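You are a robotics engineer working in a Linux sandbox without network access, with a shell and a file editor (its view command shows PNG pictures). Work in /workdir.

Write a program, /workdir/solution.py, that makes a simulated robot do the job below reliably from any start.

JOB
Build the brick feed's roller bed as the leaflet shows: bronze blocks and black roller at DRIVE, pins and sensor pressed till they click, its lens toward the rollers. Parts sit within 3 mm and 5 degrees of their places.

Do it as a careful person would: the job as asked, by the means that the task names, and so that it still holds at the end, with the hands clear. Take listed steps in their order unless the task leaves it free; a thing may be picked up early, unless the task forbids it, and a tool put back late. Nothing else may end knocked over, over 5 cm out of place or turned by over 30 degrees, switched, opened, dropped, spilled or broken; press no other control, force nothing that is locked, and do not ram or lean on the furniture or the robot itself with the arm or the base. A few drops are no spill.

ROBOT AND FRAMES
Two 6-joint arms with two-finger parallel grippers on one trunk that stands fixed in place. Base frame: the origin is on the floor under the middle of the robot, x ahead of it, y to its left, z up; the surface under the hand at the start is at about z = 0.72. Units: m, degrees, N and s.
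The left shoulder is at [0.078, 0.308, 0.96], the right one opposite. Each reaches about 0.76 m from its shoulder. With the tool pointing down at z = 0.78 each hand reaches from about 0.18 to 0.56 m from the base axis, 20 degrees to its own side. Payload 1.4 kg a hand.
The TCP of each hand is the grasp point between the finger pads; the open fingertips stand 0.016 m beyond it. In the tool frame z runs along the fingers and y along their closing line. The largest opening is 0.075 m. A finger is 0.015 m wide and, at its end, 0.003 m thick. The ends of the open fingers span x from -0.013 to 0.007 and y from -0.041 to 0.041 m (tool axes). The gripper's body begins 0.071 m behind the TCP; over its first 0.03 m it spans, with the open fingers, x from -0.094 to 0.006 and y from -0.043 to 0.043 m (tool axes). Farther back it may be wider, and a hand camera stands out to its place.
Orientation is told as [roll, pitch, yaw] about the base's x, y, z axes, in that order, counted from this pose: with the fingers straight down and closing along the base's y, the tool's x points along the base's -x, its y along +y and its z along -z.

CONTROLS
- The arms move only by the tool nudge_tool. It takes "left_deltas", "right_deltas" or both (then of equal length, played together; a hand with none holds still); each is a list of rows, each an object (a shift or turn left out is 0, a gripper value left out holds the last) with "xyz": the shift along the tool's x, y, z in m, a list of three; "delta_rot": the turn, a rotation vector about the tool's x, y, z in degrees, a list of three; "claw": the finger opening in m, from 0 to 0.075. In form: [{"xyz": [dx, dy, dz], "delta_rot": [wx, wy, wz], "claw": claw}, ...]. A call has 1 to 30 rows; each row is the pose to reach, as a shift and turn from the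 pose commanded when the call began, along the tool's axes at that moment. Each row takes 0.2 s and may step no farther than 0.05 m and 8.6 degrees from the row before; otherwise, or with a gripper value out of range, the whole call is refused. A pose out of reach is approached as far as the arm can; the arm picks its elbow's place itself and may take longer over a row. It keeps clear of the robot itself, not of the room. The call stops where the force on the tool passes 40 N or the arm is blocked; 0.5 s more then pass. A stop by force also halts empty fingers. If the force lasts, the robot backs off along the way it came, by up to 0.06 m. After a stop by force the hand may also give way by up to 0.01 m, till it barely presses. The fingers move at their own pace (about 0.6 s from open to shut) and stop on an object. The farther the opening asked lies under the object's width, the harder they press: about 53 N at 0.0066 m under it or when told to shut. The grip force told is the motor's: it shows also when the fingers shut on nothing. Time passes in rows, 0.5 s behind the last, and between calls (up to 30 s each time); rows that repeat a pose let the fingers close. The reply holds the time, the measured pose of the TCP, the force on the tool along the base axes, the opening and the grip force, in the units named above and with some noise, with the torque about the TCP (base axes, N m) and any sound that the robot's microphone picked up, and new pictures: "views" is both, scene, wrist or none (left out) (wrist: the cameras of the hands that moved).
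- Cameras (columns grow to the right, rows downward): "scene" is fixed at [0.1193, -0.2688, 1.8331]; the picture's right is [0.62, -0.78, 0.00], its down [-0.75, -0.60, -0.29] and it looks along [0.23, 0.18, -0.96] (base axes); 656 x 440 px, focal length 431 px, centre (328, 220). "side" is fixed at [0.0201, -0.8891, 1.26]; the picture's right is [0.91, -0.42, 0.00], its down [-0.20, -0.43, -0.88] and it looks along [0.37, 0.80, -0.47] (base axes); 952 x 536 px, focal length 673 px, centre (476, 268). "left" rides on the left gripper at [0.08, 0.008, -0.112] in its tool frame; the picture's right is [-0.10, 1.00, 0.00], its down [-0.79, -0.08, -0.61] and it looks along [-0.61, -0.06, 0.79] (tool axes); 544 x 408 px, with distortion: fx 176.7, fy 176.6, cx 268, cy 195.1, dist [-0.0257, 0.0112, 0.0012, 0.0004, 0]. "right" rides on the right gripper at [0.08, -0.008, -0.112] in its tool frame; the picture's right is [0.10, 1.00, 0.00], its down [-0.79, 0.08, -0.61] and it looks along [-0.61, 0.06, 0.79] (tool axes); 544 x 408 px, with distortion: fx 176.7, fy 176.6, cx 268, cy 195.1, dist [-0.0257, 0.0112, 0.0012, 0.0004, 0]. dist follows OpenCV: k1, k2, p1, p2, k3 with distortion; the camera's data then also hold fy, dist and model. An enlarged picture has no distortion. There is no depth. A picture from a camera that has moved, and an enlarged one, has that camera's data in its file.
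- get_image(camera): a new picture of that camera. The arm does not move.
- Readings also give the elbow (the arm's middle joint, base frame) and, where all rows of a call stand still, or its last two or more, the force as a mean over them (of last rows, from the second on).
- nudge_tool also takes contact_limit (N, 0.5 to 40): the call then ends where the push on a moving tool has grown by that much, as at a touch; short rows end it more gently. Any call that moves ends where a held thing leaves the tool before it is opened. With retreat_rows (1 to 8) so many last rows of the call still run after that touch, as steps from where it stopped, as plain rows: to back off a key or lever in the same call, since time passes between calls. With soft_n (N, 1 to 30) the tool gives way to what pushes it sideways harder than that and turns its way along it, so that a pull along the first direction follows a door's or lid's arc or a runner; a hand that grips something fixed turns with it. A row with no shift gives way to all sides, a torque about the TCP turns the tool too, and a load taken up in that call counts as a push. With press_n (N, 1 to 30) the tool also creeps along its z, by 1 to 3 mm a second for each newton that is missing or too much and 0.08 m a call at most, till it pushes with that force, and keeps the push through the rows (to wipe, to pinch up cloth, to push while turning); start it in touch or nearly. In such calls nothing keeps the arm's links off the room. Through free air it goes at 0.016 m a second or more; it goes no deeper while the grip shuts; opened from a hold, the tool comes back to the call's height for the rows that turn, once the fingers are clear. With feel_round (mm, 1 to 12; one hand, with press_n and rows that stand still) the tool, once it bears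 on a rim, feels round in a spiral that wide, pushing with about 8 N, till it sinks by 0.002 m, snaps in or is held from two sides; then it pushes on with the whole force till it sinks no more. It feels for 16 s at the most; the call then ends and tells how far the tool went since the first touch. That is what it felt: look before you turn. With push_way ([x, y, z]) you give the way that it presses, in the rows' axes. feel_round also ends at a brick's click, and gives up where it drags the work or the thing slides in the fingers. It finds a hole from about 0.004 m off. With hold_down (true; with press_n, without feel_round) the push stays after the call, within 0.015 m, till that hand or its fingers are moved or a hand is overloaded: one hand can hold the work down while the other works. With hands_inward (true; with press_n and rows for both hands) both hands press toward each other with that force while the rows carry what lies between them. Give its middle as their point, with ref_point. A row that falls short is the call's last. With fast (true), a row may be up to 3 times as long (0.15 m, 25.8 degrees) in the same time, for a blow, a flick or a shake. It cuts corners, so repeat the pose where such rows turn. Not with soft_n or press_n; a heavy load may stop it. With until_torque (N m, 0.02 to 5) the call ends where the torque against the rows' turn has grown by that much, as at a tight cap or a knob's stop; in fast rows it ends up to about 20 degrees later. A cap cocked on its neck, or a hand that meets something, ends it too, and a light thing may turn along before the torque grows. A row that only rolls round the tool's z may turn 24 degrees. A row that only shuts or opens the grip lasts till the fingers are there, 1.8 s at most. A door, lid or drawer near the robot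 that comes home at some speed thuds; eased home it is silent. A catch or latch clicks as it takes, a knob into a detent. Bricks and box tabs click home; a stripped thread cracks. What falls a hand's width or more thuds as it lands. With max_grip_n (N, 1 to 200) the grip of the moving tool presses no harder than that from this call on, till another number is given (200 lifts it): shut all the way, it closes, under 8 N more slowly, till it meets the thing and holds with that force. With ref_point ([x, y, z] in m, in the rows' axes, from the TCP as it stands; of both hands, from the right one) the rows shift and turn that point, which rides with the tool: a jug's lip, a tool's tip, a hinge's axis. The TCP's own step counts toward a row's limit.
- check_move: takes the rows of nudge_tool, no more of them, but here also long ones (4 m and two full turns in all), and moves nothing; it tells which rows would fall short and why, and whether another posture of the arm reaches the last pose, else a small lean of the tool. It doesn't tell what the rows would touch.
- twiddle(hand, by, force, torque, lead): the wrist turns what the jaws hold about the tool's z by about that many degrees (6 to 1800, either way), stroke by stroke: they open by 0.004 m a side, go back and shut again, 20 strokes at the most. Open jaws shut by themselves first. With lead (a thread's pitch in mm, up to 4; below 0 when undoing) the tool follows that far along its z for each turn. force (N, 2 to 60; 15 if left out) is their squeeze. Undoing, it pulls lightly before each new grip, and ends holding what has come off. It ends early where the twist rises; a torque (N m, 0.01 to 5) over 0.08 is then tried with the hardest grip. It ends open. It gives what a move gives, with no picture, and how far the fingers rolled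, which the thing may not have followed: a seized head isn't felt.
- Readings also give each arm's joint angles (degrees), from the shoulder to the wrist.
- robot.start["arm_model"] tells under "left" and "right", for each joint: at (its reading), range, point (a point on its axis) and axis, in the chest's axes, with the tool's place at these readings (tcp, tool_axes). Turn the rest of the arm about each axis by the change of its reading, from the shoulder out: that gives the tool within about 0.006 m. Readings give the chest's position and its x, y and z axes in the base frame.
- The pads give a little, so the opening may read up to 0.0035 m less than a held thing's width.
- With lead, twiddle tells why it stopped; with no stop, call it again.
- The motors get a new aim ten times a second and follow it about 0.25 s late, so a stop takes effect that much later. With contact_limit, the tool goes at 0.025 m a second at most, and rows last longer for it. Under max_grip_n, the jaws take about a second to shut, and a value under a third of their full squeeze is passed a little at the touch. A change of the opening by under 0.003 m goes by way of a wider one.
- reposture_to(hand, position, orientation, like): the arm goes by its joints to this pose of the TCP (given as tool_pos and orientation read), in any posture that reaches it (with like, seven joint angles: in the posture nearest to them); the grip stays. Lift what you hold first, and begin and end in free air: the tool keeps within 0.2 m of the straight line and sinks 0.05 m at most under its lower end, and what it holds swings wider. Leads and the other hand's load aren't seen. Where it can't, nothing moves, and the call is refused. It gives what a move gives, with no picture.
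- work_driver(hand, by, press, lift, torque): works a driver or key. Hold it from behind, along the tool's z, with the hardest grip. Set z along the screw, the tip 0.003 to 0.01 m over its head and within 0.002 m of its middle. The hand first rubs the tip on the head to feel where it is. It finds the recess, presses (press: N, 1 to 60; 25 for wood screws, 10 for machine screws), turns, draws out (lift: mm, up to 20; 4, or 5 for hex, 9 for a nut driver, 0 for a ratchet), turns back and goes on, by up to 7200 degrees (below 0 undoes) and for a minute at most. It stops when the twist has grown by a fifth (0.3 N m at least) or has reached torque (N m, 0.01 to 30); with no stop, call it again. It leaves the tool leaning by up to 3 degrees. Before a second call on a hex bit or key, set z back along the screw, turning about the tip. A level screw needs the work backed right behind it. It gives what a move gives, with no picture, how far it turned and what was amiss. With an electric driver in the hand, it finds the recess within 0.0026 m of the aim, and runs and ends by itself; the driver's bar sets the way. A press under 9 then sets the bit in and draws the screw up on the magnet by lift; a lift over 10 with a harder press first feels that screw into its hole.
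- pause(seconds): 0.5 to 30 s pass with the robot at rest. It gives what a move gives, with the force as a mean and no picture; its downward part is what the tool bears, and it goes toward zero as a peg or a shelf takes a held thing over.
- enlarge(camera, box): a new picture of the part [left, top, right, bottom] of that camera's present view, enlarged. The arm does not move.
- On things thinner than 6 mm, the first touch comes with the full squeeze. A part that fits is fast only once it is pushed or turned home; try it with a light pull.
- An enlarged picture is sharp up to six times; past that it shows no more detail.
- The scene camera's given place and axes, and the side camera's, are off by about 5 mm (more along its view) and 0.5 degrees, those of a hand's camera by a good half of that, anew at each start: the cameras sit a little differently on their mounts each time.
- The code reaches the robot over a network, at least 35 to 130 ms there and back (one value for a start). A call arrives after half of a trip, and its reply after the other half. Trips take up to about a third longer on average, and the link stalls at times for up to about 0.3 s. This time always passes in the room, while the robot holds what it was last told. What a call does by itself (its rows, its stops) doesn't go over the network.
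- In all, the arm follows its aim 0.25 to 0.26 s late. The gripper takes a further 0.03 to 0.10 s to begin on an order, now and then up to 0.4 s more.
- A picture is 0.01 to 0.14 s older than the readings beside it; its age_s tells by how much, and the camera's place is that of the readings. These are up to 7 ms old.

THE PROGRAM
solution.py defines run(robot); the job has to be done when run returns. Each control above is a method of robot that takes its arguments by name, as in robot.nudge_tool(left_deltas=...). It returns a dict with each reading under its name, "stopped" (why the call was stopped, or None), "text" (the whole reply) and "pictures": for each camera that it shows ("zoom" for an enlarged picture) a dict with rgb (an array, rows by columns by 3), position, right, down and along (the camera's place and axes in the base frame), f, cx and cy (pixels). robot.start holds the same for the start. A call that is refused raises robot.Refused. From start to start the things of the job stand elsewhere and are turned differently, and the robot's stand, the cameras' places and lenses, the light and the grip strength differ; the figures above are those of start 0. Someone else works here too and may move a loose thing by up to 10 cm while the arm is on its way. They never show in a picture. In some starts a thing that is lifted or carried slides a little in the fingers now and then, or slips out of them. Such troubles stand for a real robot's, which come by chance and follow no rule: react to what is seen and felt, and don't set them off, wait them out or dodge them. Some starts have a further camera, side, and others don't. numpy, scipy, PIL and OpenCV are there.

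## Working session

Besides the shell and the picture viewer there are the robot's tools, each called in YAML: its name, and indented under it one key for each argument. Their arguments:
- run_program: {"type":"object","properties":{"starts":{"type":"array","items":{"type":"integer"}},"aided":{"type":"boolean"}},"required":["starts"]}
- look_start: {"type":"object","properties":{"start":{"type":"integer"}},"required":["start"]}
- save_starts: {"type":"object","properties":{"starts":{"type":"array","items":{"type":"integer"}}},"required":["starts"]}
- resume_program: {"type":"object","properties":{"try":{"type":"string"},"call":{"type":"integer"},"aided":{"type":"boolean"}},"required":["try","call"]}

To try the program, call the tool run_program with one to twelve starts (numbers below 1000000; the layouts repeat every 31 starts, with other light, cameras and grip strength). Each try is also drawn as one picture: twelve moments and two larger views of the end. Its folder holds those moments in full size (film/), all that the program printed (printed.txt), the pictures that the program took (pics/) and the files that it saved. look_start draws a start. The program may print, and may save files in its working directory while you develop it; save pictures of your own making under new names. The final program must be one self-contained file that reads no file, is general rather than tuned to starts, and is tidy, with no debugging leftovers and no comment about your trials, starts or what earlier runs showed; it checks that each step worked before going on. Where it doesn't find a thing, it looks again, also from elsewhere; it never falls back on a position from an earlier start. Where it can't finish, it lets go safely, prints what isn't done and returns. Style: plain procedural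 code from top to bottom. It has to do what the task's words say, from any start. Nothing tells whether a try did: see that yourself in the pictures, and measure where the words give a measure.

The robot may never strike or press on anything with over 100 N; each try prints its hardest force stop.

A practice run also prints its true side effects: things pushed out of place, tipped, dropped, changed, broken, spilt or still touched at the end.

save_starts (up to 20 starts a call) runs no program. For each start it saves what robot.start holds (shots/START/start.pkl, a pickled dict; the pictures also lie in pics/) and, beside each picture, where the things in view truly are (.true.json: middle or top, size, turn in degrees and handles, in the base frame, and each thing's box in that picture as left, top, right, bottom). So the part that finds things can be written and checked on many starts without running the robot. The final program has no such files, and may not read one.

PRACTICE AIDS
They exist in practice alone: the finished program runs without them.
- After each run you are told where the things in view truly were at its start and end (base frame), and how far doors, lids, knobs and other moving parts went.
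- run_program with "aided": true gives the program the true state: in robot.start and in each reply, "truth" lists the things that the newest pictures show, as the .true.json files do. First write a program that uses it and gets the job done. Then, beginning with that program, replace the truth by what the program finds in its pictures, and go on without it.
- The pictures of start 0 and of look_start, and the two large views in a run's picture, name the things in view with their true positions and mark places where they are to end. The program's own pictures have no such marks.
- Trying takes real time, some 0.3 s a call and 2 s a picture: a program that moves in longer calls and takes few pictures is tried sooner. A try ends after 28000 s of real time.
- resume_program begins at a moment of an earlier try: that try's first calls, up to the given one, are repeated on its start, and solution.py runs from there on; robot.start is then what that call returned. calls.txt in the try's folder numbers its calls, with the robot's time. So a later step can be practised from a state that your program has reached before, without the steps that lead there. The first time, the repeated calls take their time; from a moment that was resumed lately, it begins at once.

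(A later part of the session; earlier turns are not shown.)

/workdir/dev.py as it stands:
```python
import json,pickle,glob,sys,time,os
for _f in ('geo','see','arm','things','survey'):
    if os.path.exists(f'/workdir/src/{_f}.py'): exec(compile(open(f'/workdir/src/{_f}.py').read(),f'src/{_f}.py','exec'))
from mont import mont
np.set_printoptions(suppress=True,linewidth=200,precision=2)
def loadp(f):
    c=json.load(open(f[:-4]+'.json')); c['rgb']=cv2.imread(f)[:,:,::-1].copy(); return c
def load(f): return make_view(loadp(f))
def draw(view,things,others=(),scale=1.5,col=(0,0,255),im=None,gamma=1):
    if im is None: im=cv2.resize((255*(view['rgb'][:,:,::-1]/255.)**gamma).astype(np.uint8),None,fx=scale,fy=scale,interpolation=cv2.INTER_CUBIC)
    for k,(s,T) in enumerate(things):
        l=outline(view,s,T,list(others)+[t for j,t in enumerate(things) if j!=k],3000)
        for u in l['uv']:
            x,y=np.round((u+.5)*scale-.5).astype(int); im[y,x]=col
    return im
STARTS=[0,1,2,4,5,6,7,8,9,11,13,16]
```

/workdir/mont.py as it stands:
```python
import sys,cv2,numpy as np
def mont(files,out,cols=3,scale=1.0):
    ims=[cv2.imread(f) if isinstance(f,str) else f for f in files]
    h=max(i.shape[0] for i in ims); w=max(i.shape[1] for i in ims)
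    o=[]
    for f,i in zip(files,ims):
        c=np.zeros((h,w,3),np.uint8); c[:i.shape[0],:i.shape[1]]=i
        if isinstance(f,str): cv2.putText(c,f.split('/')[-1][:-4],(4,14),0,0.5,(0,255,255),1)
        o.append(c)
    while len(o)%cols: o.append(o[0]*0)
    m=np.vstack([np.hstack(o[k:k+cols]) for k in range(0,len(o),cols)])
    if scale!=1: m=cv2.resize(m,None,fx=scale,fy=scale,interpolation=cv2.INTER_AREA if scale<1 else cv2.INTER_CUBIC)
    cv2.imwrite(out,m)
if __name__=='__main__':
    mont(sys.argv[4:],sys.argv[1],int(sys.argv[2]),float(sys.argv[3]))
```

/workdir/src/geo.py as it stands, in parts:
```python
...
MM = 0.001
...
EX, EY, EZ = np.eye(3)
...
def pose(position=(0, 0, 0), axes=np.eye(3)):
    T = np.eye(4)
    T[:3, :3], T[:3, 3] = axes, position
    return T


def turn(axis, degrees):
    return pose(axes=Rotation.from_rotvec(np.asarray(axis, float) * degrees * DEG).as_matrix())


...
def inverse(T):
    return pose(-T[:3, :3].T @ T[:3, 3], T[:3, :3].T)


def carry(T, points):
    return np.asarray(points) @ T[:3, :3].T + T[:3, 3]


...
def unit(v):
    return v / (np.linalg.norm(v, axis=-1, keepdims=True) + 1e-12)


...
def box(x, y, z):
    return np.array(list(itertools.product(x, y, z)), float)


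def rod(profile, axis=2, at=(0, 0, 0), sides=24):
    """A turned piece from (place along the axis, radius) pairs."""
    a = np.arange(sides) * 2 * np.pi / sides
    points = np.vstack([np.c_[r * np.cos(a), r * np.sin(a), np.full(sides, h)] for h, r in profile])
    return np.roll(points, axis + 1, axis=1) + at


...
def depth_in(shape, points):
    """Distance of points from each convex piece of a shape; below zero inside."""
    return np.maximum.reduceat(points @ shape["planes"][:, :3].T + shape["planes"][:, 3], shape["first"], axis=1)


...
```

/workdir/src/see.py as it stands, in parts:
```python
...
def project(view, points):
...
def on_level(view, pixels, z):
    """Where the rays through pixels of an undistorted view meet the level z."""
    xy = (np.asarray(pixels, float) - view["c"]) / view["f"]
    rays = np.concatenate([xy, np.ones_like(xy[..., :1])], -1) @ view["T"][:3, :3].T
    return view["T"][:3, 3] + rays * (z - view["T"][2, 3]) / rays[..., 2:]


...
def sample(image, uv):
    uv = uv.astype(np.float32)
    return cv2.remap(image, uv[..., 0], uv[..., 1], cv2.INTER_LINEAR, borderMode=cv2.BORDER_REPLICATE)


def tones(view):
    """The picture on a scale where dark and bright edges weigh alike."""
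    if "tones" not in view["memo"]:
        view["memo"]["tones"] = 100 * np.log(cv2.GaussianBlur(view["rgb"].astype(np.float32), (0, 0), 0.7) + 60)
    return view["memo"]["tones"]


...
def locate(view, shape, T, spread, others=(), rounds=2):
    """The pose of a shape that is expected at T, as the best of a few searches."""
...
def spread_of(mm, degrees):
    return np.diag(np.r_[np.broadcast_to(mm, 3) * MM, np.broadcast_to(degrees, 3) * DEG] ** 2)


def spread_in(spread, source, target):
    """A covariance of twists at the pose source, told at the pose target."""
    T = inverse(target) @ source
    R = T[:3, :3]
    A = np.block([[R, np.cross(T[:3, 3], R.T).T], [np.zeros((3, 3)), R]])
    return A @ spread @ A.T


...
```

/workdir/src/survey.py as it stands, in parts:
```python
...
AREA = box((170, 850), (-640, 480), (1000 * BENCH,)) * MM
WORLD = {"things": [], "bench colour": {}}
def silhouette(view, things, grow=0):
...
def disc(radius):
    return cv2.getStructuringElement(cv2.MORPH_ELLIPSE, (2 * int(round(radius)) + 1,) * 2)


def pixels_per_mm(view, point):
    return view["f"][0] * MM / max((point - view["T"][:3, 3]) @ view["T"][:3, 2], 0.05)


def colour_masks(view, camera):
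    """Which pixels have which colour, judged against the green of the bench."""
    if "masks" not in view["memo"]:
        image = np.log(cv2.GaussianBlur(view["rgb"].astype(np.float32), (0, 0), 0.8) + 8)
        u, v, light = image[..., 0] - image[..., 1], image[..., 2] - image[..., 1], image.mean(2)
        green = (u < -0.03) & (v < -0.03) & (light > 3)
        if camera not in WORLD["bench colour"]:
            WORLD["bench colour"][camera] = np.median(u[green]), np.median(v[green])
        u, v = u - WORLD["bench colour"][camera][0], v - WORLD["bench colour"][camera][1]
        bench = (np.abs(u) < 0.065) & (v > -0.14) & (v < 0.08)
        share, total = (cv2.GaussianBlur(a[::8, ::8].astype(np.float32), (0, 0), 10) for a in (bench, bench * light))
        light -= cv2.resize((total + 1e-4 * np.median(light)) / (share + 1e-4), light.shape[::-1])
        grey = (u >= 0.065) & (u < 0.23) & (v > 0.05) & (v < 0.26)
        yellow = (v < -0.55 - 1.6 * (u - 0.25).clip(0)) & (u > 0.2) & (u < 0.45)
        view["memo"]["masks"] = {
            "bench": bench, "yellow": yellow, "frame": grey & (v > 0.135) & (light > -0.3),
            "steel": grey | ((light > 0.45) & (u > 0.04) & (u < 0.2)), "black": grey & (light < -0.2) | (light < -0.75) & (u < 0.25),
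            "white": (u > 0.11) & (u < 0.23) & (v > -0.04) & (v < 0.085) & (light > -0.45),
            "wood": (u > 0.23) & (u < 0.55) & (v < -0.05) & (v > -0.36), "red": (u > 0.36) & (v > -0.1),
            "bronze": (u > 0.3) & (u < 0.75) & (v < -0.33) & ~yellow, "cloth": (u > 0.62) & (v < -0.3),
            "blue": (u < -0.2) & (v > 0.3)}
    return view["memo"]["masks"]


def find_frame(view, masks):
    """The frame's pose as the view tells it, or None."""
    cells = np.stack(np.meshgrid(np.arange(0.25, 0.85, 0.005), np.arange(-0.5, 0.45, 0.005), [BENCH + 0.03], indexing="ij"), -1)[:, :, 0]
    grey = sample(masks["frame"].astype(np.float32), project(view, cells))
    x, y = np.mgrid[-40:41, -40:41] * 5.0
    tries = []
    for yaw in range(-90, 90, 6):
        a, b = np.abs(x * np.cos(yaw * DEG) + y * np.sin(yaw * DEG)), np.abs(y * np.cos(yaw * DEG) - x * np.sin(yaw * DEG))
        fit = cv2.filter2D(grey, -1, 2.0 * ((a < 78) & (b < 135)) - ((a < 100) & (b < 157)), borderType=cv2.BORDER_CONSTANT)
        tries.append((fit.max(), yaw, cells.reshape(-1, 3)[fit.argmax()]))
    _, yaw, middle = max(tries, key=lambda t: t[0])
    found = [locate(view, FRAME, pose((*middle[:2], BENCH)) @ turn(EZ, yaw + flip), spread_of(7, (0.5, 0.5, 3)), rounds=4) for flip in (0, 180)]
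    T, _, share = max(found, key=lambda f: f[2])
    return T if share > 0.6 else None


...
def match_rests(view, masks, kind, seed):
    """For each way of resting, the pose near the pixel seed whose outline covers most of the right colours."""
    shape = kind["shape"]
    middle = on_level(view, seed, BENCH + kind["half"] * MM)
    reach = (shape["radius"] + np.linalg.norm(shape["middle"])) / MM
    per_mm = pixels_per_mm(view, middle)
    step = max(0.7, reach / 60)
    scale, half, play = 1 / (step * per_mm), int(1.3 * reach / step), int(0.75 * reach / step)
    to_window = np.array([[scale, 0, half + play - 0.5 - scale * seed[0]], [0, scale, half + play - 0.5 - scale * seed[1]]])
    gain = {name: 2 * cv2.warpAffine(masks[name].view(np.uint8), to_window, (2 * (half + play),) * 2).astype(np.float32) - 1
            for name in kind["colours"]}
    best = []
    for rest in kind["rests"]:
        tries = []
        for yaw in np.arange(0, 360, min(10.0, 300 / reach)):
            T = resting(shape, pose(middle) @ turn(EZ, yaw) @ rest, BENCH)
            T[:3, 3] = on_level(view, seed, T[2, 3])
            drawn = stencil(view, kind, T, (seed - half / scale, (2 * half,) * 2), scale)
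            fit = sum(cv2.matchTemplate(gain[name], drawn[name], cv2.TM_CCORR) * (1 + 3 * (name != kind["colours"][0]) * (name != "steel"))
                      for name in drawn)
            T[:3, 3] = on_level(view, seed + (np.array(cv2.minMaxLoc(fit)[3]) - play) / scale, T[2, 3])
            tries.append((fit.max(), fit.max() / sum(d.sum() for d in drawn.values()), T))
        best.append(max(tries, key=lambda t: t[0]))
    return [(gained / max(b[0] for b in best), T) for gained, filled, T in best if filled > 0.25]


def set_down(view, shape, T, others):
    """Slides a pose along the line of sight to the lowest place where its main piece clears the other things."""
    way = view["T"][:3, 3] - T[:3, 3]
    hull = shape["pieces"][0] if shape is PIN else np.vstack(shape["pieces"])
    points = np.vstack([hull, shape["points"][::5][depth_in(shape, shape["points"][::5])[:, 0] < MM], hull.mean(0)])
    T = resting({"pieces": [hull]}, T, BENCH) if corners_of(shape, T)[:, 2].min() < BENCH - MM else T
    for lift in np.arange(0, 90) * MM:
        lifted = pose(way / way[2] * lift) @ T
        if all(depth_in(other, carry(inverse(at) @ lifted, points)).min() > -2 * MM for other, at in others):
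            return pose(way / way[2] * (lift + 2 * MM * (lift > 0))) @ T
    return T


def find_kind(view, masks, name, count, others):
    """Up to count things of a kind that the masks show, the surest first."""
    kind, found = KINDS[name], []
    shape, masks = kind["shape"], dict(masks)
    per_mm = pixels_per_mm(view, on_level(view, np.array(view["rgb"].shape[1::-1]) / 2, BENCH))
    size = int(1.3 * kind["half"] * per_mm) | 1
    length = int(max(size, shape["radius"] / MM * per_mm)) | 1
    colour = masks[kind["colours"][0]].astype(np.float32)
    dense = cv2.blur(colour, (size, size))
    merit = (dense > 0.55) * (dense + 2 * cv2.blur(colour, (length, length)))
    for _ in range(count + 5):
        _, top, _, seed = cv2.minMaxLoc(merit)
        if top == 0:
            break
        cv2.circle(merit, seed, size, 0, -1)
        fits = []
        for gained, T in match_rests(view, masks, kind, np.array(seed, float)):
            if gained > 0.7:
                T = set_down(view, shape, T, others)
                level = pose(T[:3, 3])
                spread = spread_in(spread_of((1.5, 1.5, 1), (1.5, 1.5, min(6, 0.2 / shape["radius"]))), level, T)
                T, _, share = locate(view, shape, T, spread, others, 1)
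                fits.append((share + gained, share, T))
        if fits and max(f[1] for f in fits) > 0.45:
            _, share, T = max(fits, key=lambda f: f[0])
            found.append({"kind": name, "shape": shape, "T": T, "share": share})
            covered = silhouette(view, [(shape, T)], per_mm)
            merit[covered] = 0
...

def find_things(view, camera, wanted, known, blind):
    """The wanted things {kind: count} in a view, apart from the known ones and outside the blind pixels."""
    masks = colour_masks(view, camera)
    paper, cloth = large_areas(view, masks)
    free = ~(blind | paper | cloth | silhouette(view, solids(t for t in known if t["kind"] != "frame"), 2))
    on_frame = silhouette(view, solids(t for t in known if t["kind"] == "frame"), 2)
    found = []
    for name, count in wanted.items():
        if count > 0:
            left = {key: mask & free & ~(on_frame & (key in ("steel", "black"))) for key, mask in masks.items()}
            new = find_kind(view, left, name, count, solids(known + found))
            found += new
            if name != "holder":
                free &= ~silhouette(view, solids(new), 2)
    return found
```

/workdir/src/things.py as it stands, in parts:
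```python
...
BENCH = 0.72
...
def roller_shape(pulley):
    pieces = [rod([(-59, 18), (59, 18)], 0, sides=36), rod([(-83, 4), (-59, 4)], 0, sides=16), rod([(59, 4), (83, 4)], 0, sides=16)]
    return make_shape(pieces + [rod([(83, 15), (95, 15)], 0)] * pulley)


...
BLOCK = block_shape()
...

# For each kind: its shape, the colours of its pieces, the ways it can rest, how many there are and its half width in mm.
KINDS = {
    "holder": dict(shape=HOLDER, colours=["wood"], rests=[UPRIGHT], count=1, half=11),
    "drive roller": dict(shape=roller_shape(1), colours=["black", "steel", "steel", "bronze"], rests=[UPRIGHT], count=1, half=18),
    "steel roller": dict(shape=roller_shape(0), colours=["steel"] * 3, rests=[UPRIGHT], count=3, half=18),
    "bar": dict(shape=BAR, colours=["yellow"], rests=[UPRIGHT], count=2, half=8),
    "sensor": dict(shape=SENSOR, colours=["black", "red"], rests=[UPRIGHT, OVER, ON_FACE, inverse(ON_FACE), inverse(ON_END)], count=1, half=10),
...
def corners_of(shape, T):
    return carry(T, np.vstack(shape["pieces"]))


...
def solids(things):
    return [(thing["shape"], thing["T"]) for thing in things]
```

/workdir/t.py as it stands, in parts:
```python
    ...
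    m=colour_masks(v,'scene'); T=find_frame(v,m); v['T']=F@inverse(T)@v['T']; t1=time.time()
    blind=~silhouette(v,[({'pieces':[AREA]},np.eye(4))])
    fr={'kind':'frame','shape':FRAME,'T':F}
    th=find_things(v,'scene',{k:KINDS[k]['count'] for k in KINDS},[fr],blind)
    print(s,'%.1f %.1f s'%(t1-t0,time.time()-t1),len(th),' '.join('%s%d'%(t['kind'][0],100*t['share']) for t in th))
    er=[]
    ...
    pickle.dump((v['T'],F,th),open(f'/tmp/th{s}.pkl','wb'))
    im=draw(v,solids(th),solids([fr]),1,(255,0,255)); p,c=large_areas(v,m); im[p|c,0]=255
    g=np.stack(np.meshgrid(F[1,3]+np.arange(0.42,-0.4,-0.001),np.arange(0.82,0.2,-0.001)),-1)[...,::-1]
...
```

View /workdir/pics/a.png

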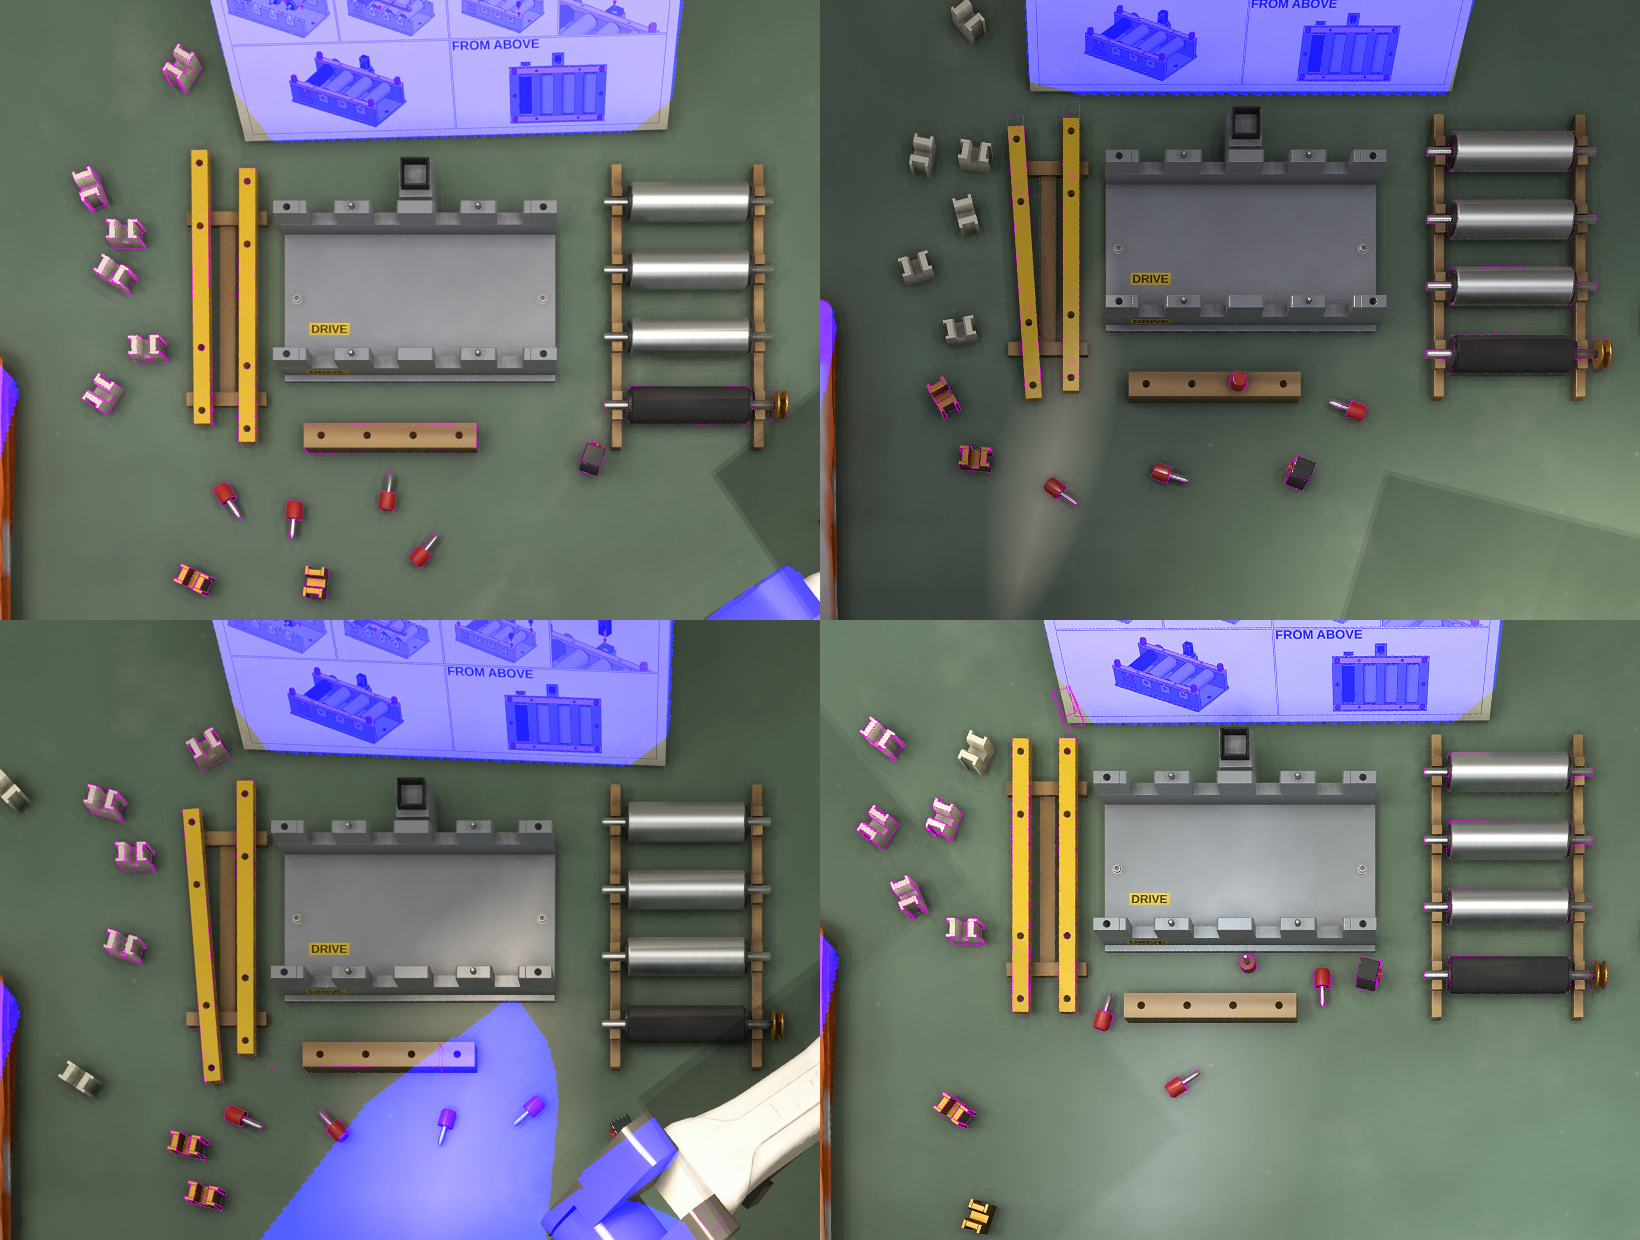

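```bash
cd /workdir && python3 - <<'E'
s=open('src/survey.py').read()
a=s.index("def colour_masks"); b=s.index("def find_frame")
s=s[:a]+'''def crop(view, shape, T, margin):
    """The part of a view round a shape, with a margin in millimetres."""
    uv, border = project(view, corners_of(shape, T)), margin * pixels_per_mm(view, T[:3, 3]) + 8
    h, w = view["rgb"].shape[:2]
    (x0, y0), (x1, y1) = np.clip(uv.min(0) - border, 0, (w - 16, h - 16)).astype(int), np.clip(uv.max(0) + border, 16, (w, h)).astype(int)
    return dict(view, rgb=view["rgb"][y0:max(y1, y0 + 16), x0:max(x1, x0 + 16)], c=view["c"] - (x0, y0), memo={})


def smooth_patches(view):
    """Labels of the patches that no edge crosses; 0 marks the edges."""
    image = cv2.GaussianBlur(tones(view), (0, 0), 1.0)
    slope = np.sqrt((cv2.Sobel(image, cv2.CV_32F, 1, 0) ** 2 + cv2.Sobel(image, cv2.CV_32F, 0, 1) ** 2).max(2)) / 8
    edges = (slope > max(0.8, 3 * np.median(slope[slope > 0]))).astype(np.uint8)
    return cv2.connectedComponents(1 - cv2.morphologyEx(edges, cv2.MORPH_CLOSE, disc(2)), connectivity=4)[1]


def colour_masks(view, camera):
    """Which pixels have which colour, judged against the green of the bench. Glare counts as bench."""
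    if "masks" not in view["memo"]:
        image = np.log(cv2.GaussianBlur(view["rgb"].astype(np.float32), (0, 0), 0.8) + 8)
        u, v, light = image[..., 0] - image[..., 1], image[..., 2] - image[..., 1], image.mean(2)
        if camera not in WORLD["bench colour"]:
            green = (u < -0.03) & (v < -0.03) & (light > 3)
            WORLD["bench colour"][camera] = np.median(u[green]), np.median(v[green])
        u, v = u - WORLD["bench colour"][camera][0], v - WORLD["bench colour"][camera][1]
        green = (np.abs(u) < 0.065) & (v > -0.14) & (v < 0.08)
        patches = smooth_patches(view)
        greenness = np.bincount(patches.ravel(), green.ravel()) / np.maximum(np.bincount(patches.ravel()), 1)
        bench = green | (patches > 0) & (greenness > 0.15)[patches] & (u < 0.25)
        share, total = (cv2.GaussianBlur(a[::8, ::8].astype(np.float32), (0, 0), 10) for a in (bench, bench * light))
        light -= cv2.resize((total + 1e-4 * np.median(light)) / (share + 1e-4), light.shape[::-1])
        plain = ~bench & (u > 0) & (u < 0.25) & (v > -0.06) & (v < 0.27)
        view["memo"]["masks"] = {
            "bench": bench, "steel": plain, "frame": plain & (v > 0.1) & (light > -0.3),
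            "black": plain & (light < -0.15), "white": plain & (u > 0.1) & (v < 0.095) & (light > -0.5),
            "wood": (u > 0.23) & (u < 0.55) & (v < -0.05) & (v > -0.36), "red": (u > 0.33) & (v > -0.1),
            "yellow": (u > 0.18) & (u < 0.42) & (v < -0.38), "bronze": (u > 0.22) & (u < 0.75) & (v < -0.3),
            "cloth": (u > 0.62) & (v < -0.3), "blue": (u < -0.2) & (v > 0.3)}
    return view["memo"]["masks"]


'''+s[b:]
s=s.replace('''    found = [locate(view, FRAME, pose((*middle[:2], BENCH)) @ turn(EZ, yaw + flip), spread_of(7, (0.5, 0.5, 3)), rounds=4) for flip in (0, 180)]
''','''    T = pose((*middle[:2], BENCH)) @ turn(EZ, yaw)
    view = crop(view, FRAME, T, 70)
    found = [locate(view, FRAME, T @ turn(EZ, flip), spread_of(7, (0.5, 0.5, 3)), rounds=4) for flip in (0, 180)]
''')
a=s.index("def set_down"); b=s.index("def find_things")
s=s[:a]+'''def set_down(view, shape, T, others):
    """Slides a pose along the line of sight until the shape lies on something; None if nothing would hold it."""
    way = view["T"][:3, 3] - T[:3, 3]
    body = shape["pieces"][0] if shape is PIN else np.vstack([*shape["pieces"], shape["points"][::5]])

    def sunk(lift):
        points = carry(pose(way / way[2] * lift * MM) @ T, body)
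        return min([points[:, 2].min() - BENCH + 1.5 * MM] + [depth_in(other, carry(inverse(at), points)).min() for other, at in others]) < -2 * MM

    lift = next((lift for lift in range(90) if not sunk(lift)), 0)
    return pose(way / way[2] * (lift + 2 * (lift > 0)) * MM) @ T if sunk(lift - 8) else None


def ray_spread(view, T, aside, along, tilt, yaw):
    """The covariance of a pose that is less sure along the line of sight (millimetres and degrees)."""
    way = np.r_[unit(view["T"][:3, 3] - T[:3, 3]), 0, 0, 0] * along * MM
    return spread_in(spread_of((aside, aside, 0.5), (tilt, tilt, yaw)) + np.outer(way, way), pose(T[:3, 3]), T)


def fit_at(view, masks, name, seed, others):
    """The thing of a kind that best explains the view near the pixel seed, or None."""
    kind, fits = KINDS[name], []
    shape, reach = kind["shape"], kind["shape"]["radius"] / MM
    for gained, T in match_rests(view, masks, kind, seed):
        usual = 0.06 * (T[2, 2] > 0.9) * (shape is not PIN)
        T = set_down(view, shape, T, others) if gained > 0.7 else None
        if T is not None:
            spread = ray_spread(view, T, max(1.5, reach / 30), 1 + 6 * (reach > 60), 1.5, min(6, 200 / reach))
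            T, _, share = locate(crop(view, shape, T, 25), shape, T, spread, others, 1 + (reach > 60))
            fits.append((share + 0.5 * gained + usual, {"kind": name, "shape": shape, "T": T, "share": share}))
    return max(fits, key=lambda f: f[0])[1] if fits else None


def find_kind(view, masks, name, count, others):
    """Up to count things of a kind that the masks show, the surest first."""
    kind, masks, found = KINDS[name], dict(masks), []
    per_mm = pixels_per_mm(view, on_level(view, np.array(view["rgb"].shape[1::-1]) / 2, BENCH))
    size = int(1.3 * kind["half"] * per_mm) | 1
    length = int(max(size, kind["shape"]["radius"] / MM * per_mm)) | 1
    colour = masks[kind["colours"][0]].astype(np.float32)
    dense = cv2.blur(colour, (size, size))
    merit = (dense > 0.5) * (dense + 2 * cv2.blur(colour, (length, length)))
    for _ in range(count + 12):
        _, top, _, seed = cv2.minMaxLoc(merit)
        if top == 0 or sum(thing["share"] > 0.85 for thing in found) >= count:
            break
        cv2.circle(merit, seed, size, 0, -1)
        thing = fit_at(view, masks, name, np.array(seed, float), others + solids(found))
        if thing and thing["share"] > 0.6:
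            found.append(thing)
            covered = silhouette(view, solids([thing]), per_mm)
            merit[covered] = 0
            masks.update({key: masks[key] & ~covered for key in kind["colours"]})
    return sorted(found, key=lambda thing: -thing["share"])[:count]


def large_areas(view, masks, blind):
    """The pixels of the leaflets and of cloth."""
    per_mm = pixels_per_mm(view, on_level(view, np.array(view["rgb"].shape[1::-1]) / 2, BENCH)) / 2
    areas = []
    for mask, least, sides in ((masks["white"], 30, 4), (masks["cloth"], 15, 8)):
        small = cv2.morphologyEx((mask & ~blind)[::2, ::2].astype(np.uint8), cv2.MORPH_CLOSE, disc(2 * per_mm))
        cv2.drawContours(small, cv2.findContours(small, cv2.RETR_EXTERNAL, cv2.CHAIN_APPROX_SIMPLE)[0], -1, 1, -1)
        whole = np.zeros_like(small)
        for contour in cv2.findContours(cv2.morphologyEx(small, cv2.MORPH_OPEN, disc(least * per_mm)), cv2.RETR_EXTERNAL, cv2.CHAIN_APPROX_SIMPLE)[0]:
            hull = cv2.convexHull(contour)
            cv2.fillConvexPoly(whole, cv2.approxPolyN(hull, sides) if len(hull) > sides else hull, 1)
        areas.append(cv2.resize(cv2.dilate(whole, disc(1)), mask.shape[::-1], interpolation=cv2.INTER_NEAREST) > 0)
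    return areas


'''+s[b:]
s=s.replace('''    paper, cloth = large_areas(view, masks)
    free = ~(blind | paper | cloth | silhouette(view, solids(t for t in known if t["kind"] != "frame"), 2))
''','''    paper, cloth = large_areas(view, masks, blind)
    free = silhouette(view, [({"pieces": [AREA]}, np.eye(4))]) & ~(blind | paper | cloth)
    free &= ~silhouette(view, solids(t for t in known if t["kind"] not in ("frame", "holder")), 2)
''')
open('src/survey.py','w').write(s)
s=open('t.py').read()
s=s.replace("blind=~silhouette(v,[({'pieces':[AREA]},np.eye(4))])","""cube=box(*[(-60,60)]*3)*MM; blind=silhouette(v,[({'pieces':[np.vstack([cube+np.array(a)*(1,k,1),cube+np.array(b)*(1,k,1)]) for k in (1,-1) for a,b in (((.06,.3,.9),(.11,.37,1.216)),((.11,.37,1.216),(.255,.58,1.19)),((.255,.58,1.19),(.23,.54,.99)))]},np.eye(4))])""").replace("large_areas(v,m)","large_areas(v,m,blind)").replace("im[p|c,0]=255","im[p|c,0]=255; im[m['bench'],1]//=2")
open('t.py','w').write(s)
E
(python3 t.py 0 1 2 4 5 6 > /tmp/o1 &  python3 t.py 11 13 7 8 9 16 > /tmp/o2; wait); cat /tmp/o1 /tmp/o2
```

```text
0 4.5 32.0 s 17 h77 d83 s84 b99 b91 p89 p85 p79 p74 b99 b97 n93 n92 n91 n88 n86 n85
     [ 1  1  0  0  1  1  1  1  6 66 67  0  5  3] [90, 87, 91, 91] [7, 7, 7, 7]
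1 3.8 31.6 s 20 h98 d76 s80 s74 s67 b99 b99 s89 p87 p86 p85 p76 b99 b95 n96 n95 n94 n93 n91 n89
     [ 1  1  0  1  1  1  1  0  8  8 37 11  1  0] [0, 89, 90, 90, 90] [19, 7, 7, 7, 7]
2 3.1 31.2 s 20 h99 d82 s91 s71 s61 b98 b98 s98 p94 p90 p85 p80 b95 b90 n98 n93 n92 n91 n90 n90
     [0 1 1 1 1 1 1 0 6 0 1 1 3 3] [0, 89, 90, 90, 90] [20, 7, 7, 7, 7]
4 3.3 30.1 s 20 h96 d79 s86 s80 s67 b99 b98 s96 p100 p92 p89 p87 b98 b97 n96 n96 n96 n95 n94 n92
     [0 1 0 1 1 0 1 1 7 6 6 6 1 2] [0, 0, 89, 87, 89] [19, 42, 7, 7, 7]
5 3.7 21.6 s 19 h98 d74 s82 s75 b100 b100 s95 p97 p97 p93 p86 b98 b96 n98 n98 n96 n94 n93 n93
     [ 1  1  1  1  1  1  1  1  6 67 11  1  1  1] [1, 89, 91, 90, 89] [20, 7, 7, 7, 7]
6 2.6 26.1 s 19 h73 d83 s90 s69 b98 b93 s97 p98 p98 p95 p92 b97 b96 n96 n94 n94 n93 n93 n90
     [ 1  1  1  1  1  1  1  1  5 66  1  2  7  6] [1, 179, 88, 90, 89] [19, 8, 7, 7, 7]
11 5.1 20.3 s 19 h92 d83 s88 s86 s86 b100 b100 s86 p96 p89 p84 b99 b98 n97 n96 n96 n95 n94 n91
     [1 0 1 0 1 1 1 1 7 1 3 4 1 3] [0, 90, 89, 88] [19, 7, 7, 7]
13 4.0 31.2 s 18 h74 s91 s90 s87 b98 b98 p98 p97 p94 p93 b98 b94 n97 n97 n95 n94 n94 n92
     [ 0  1  1  1  1  0  2  1 71 12 10 13  1  2] [89, 87, 90, 89] [7, 7, 7, 7]
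7 3.9 19.1 s 20 h87 d78 s72 s67 s63 b100 b99 s96 p97 p94 p89 p88 b100 b92 n99 n99 n98 n95 n93 n91
     [ 0  1  1  0  1  0  0  1  5  6  3 10  2  3] [0, 0, 88, 88, 89] [20, 41, 7, 7, 7]
8 4.4 22.0 s 19 h100 d78 s86 s82 s79 b100 b98 s93 p95 p92 p85 p81 b99 b91 n96 n95 n93 n89 n89
     [  0   1   0   0   0 -99 162   1   5  18   7   7   1   0] [1, 90, 91, 89, 88] [19, 7, 7, 7, 7]
9 3.9 17.5 s 19 h98 d88 s78 s68 b100 b100 s91 p97 p96 p94 p94 b100 b97 n98 n98 n97 n96 n94 n92
     [ 1  1  1  1  1  1  1  0  8  4 65  6  2  2] [0, 90, 88, 90, 90] [19, 7, 7, 7, 7]
16 3.7 32.5 s 20 h90 d76 s83 s81 s63 b100 b100 s90 p90 p87 p81 p72 b99 b93 n97 n95 n94 n94 n92 n92
     [1 1 1 1 1 1 2 2 6 7 3 5 1 1] [0, 90, 90, 90, 87] [19, 7, 7, 7, 7]
```

```bash
cd /workdir && cat > t2.py <<'E'
exec(open('dev.py').read())
ims=[]
for s in (0,5):
    WORLD['bench colour']={}
    v=pickle.load(open(f'/tmp/sv{s}.pkl','rb')); v['T'],F,th=pickle.load(open(f'/tmp/th{s}.pkl','rb')); m=colour_masks(v,'scene')
    g=np.stack(np.meshgrid(F[1,3]+np.arange(-0.16,-0.38,-0.0005),F[0,3]+np.arange(0.06,-0.14,-0.0005)),-1)[...,::-1]
    uv=project(v,np.dstack([g,np.full(g.shape[:2],0.74)]))
    ims.append(sample(draw(v,solids(th),[],1,(255,0,255)),uv)); ims.append(sample(255*np.dstack([m['steel'],m['bench'],m['wood']]).astype(np.uint8),uv))
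z=cv2.imread('runs/004_start3/pics/003_zoom.png'); 
mont(ims,'pics/a.png',4)
E
python3 t2.py; python3 mont.py pics/b.png 2 0.8 runs/004_start3/pics/003_zoom.png runs/003_start3/pics/009_zoom.png; python3 - <<'E'
import cv2,numpy as np
a=cv2.imread('/workdir/pics/a.png'); b=cv2.imread('/workdir/pics/b.png'); b=np.pad(b,((0,0),(0,a.shape[1]-b.shape[1]),(0,0))); cv2.imwrite('/workdir/pics/a.png',np.vstack([a,b]))
E
```

```text
(no output)
```

View /workdir/pics/a.png

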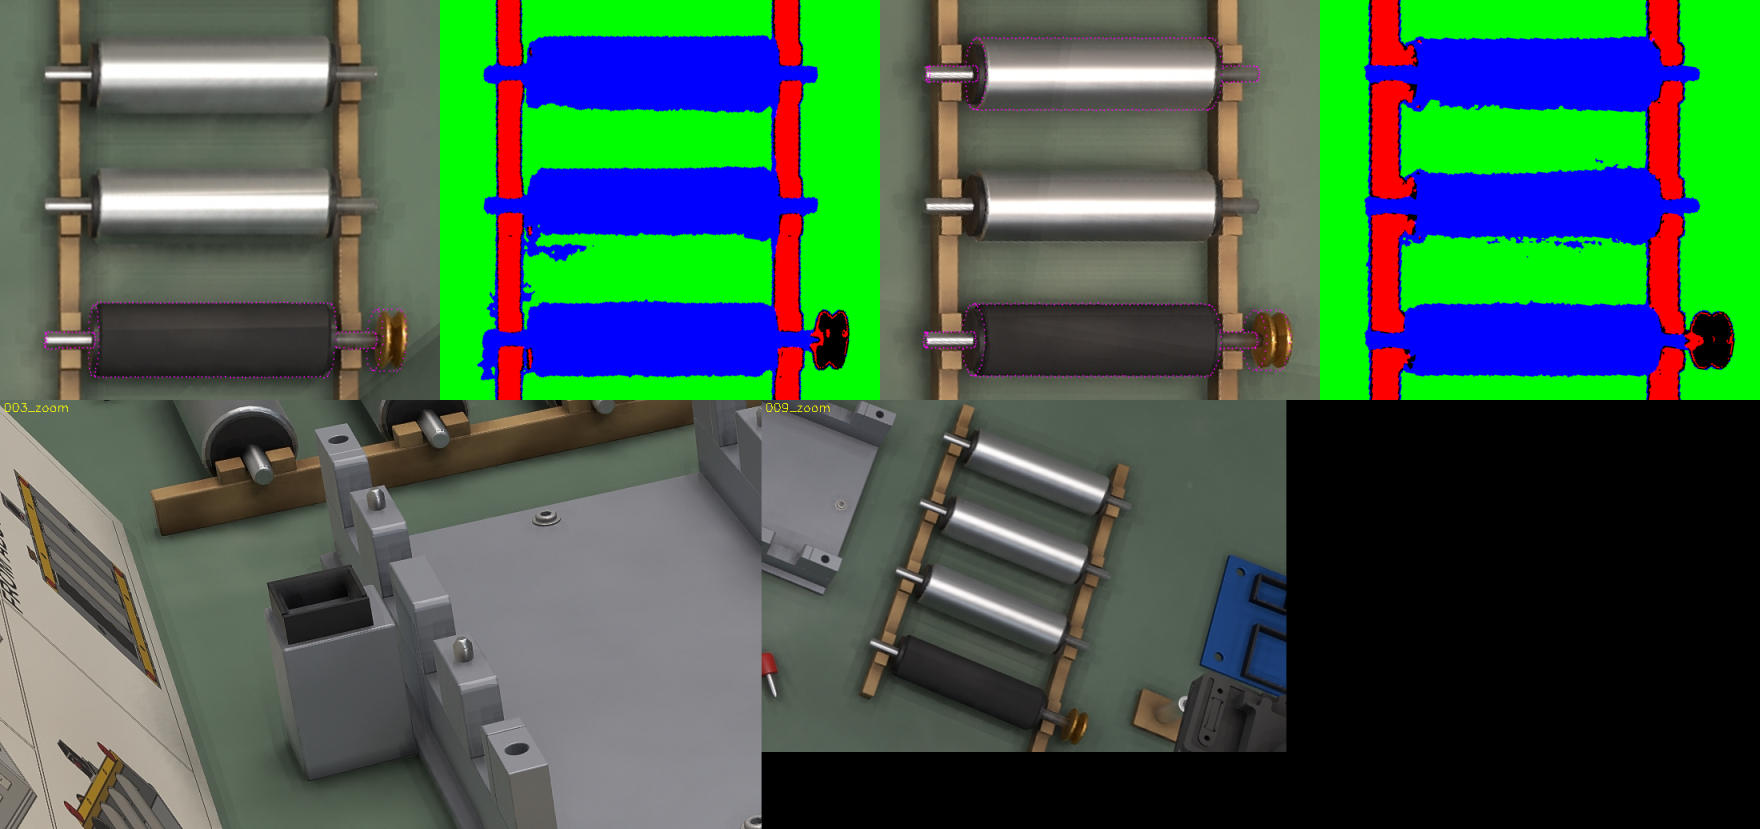

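```bash
cd /workdir && python3 - <<'E'
s=open('src/things.py').read()
s=s.replace("rod([(-59, 18), (59, 18)], 0, sides=36), rod([(-83, 4), (-59, 4)], 0, sides=16), rod([(59, 4), (83, 4)], 0, sides=16)]","rod([(-59.5, 15.5), (-57, 18), (57, 18), (59.5, 15.5)], 0, sides=36),\n              rod([(-83, 4), (-59.5, 4)], 0, sides=16), rod([(59.5, 4), (83, 4)], 0, sides=16)]").replace("(83, 15), (95, 15)","(83, 14), (95, 14)")
s=s.replace('count=1, half=18)','count=1, half=18, stand=2)').replace('count=3, half=18)','count=3, half=18, stand=2)').replace("count=2, half=8)","count=2, half=8, stand=8)")
s=s.replace("# For each kind: its shape, the colours of its pieces, the ways it can rest, how many there are and its half width in mm.","# For each kind: its shape, the colours of its pieces, the ways it can rest, how many there are, its half width\n# and how high its wooden stand holds it (mm).")
open('src/things.py','w').write(s)
s=open('src/survey.py').read()
s=s.replace('''turn(EZ, yaw) @ rest, BENCH)''','''turn(EZ, yaw) @ rest, BENCH + 0.7 * kind.get("stand", 0) * MM)''')
s=s.replace("return [(gained / max(b[0] for b in best), T) for gained, filled, T in best if filled > 0.25]","return [(gained / max(b[0] for b in best), filled, T) for gained, filled, T in best if filled > 0.25]")
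s=s.replace("for gained, T in match_rests","for gained, filled, T in match_rests")
s=s.replace("1 + 6 * (reach > 60), 1.5,","1 + 0.4 * kind.get(\"stand\", 0), 1.0,")
s=s.replace('''"T": T, "share": share}))''','''"T": T, "sure": share + 0.5 * min(filled, 0.8)}))''')
s=s.replace('thing["share"] > 0.85','thing["sure"] > 1.15').replace('thing["share"] > 0.6','thing["sure"] > 0.85').replace('-thing["share"]','-thing["sure"]')
s=s.replace("if sunk(lift - 8) else None","if sunk(lift - 12) else None")
s=s.replace("for yaw in np.arange(0, 360, min(10.0, 300 / reach)):","for yaw in np.arange(0, 360 if len(set(kind[\"colours\"])) > 1 or shape is BLOCK else 180, min(10.0, 300 / reach)):")
s=s.replace("step = max(0.7, reach / 60)","step = max(0.8, reach / 50)")
open('src/survey.py','w').write(s)
s=open('t.py').read().replace("t['share']","t['sure']")
open('t.py','w').write(s)
E
export OMP_NUM_THREADS=1 OPENBLAS_NUM_THREADS=1; (python3 t.py 0 1 2 4 5 6 > /tmp/o1 &  python3 t.py 11 13 7 8 9 16 > /tmp/o2; wait); cat /tmp/o1 /tmp/o2
```

```text
0 2.8 16.1 s 19 h118 d125 s122 s99 s85 b138 b125 p129 p125 p119 p114 b127 b126 n133 n132 n131 n127 n126 n126
     [1 1 0 0 1 1 1 2 6 5 1 1 2 1] [90, 88, 90, 90] [7, 7, 7, 7]
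1 2.9 22.2 s 20 h112 d127 s115 s111 s106 b139 b139 s113 p127 p126 p124 p117 b128 b121 n136 n134 n134 n132 n131 n127
     [1 1 0 1 1 1 1 0 5 2 1 2 1 0] [0, 89, 90, 90, 90] [19, 7, 7, 7, 7]
2 2.7 15.0 s 20 h122 d126 s132 s113 s105 b138 b132 s129 p132 p130 p126 p121 b129 b119 n132 n132 n131 n130 n130 n127
     [0 1 1 1 1 1 1 0 6 1 1 1 2 2] [0, 89, 90, 90, 90] [20, 7, 7, 7, 7]
4 2.9 14.0 s 19 h120 d126 s129 s119 s106 b139 b135 s129 p132 p129 p119 b135 b129 n136 n136 n135 n135 n134 n132
     [0 1 0 1 1 0 1 1 5 1 2 2 1 1] [0, 89, 88, 89] [19, 7, 7, 7]
5 2.5 14.1 s 20 h139 d122 s123 s122 s103 b140 b139 s132 p139 p137 p133 p126 b137 b136 n138 n137 n136 n133 n133 n129
     [1 1 1 1 1 1 1 1 6 1 2 1 1 1] [1, 89, 90, 90, 89] [20, 7, 7, 7, 7]
6 2.7 14.4 s 20 h110 d127 s129 s112 s90 b138 b136 s124 p138 p135 p132 p122 b133 b125 n133 n133 n131 n128 n124 n113
     [1 1 1 1 1 1 1 1 6 4 1 1 3 3] [0, 89, 90, 89, 179] [19, 7, 7, 7, 8]
11 3.1 14.5 s 20 h117 d126 s132 s131 s128 b136 b135 s114 p135 p128 p127 p124 b128 b128 n137 n136 n136 n135 n133 n131
     [1 1 1 0 1 1 1 1 6 1 1 1 0 1] [0, 90, 0, 89, 88] [19, 7, 31, 7, 7]
13 2.8 24.1 s 19 h105 s127 s127 s125 b138 b138 s96 p138 p136 p133 p132 b122 b119 n136 n135 n134 n134 n133 n132
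     [ 0  1  1  1  1  0  2  1 42  0  0  0  1  1] [90, 89, 88, 90, 89] [9, 7, 7, 7, 7]
7 2.9 14.5 s 20 h113 d126 s107 s102 s94 b139 b138 s133 p135 p130 p130 p129 b134 b132 n135 n135 n135 n132 n132 n131
     [1 1 1 1 1 1 1 1 6 2 1 4 1 2] [0, 89, 89, 0, 90] [20, 7, 7, 31, 7]
8 2.8 11.5 s 19 h140 d120 s130 s124 s120 b138 b137 s128 p135 p132 p123 p122 b128 b118 n135 n133 n132 n130 n128
     [  0   1   0   0   0 -99 162   1   6   1   0   0   1   0] [0, 90, 90, 89, 89] [19, 7, 7, 7, 7]
9 2.9 13.3 s 20 h128 d130 s123 s106 s105 b140 b140 s127 p137 p136 p134 p132 b133 b128 n138 n137 n137 n136 n133 n131
     [1 1 1 1 1 1 1 0 6 1 2 1 1 1] [0, 90, 89, 90, 90] [19, 7, 7, 7, 7]
16 2.9 15.3 s 20 h117 d123 s127 s121 s107 b139 b138 s120 p130 p126 p121 p111 b131 b126 n138 n134 n134 n134 n131 n129
     [1 1 1 1 1 1 1 2 6 1 1 1 1 1] [0, 90, 90, 90, 89] [19, 7, 7, 7, 7]
```

```bash
cd /workdir && python3 - <<'E'
s=open('src/survey.py').read()
l="        bench = green | (patches > 0) & (greenness > 0.15)[patches] & (u < 0.25)\n"
s=s.replace(l,"").replace("for a in (bench, bench * light))","for a in (green, green * light))")
s=s.replace("        plain = ~bench",l.replace("(u < 0.25)","(u < 0.25) & ((light > -0.15) | (u < 0.1))")+"        plain = ~bench")
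open('src/survey.py','w').write(s)
E
cat > t2.py <<'E'
exec(open('dev.py').read())
ims=[]
for s,p in ((0,(.36,-.34)),(4,(.44,-.09)),(8,(.75,.14)),(8,(.56,.19))):
    WORLD['bench colour']={}
    v=pickle.load(open(f'/tmp/sv{s}.pkl','rb')); v['T'],F,th=pickle.load(open(f'/tmp/th{s}.pkl','rb')); m=colour_masks(v,'scene')
    g=np.stack(np.meshgrid(p[1]+np.arange(0.06,-0.06,-0.0004),p[0]+np.arange(0.06,-0.06,-0.0004)),-1)[...,::-1]
    uv=project(v,np.dstack([g,np.full(g.shape[:2],0.74)])); pa,_=large_areas(v,m,m['bench']&False)
    ims.append(sample(draw(v,solids(th),[],1,(255,0,255)),uv)); ims.append(sample(255*np.dstack([m['steel']|pa,m['bench'],m['red']|m['black']|m['white']]).astype(np.uint8),uv))
    if s==4:
        seed=project(v,np.array([.445,-.087,.751])); ot=[(FRAME,F)]+solids(th[:1]); print(th[0]['T'][:3,3])
        for g,f,T in match_rests(v,m,KINDS['pin'],seed): print(g,f,T[:3,3]/MM,T[2,2],set_down(v,PIN,T,ot))
mont(ims,'pics/a.png',4)
E
python3 t2.py
```

```text
[ 0.43 -0.08  0.73]
1.0 0.536643 [446.17 -87.46 748.6 ] 1.0 None
```

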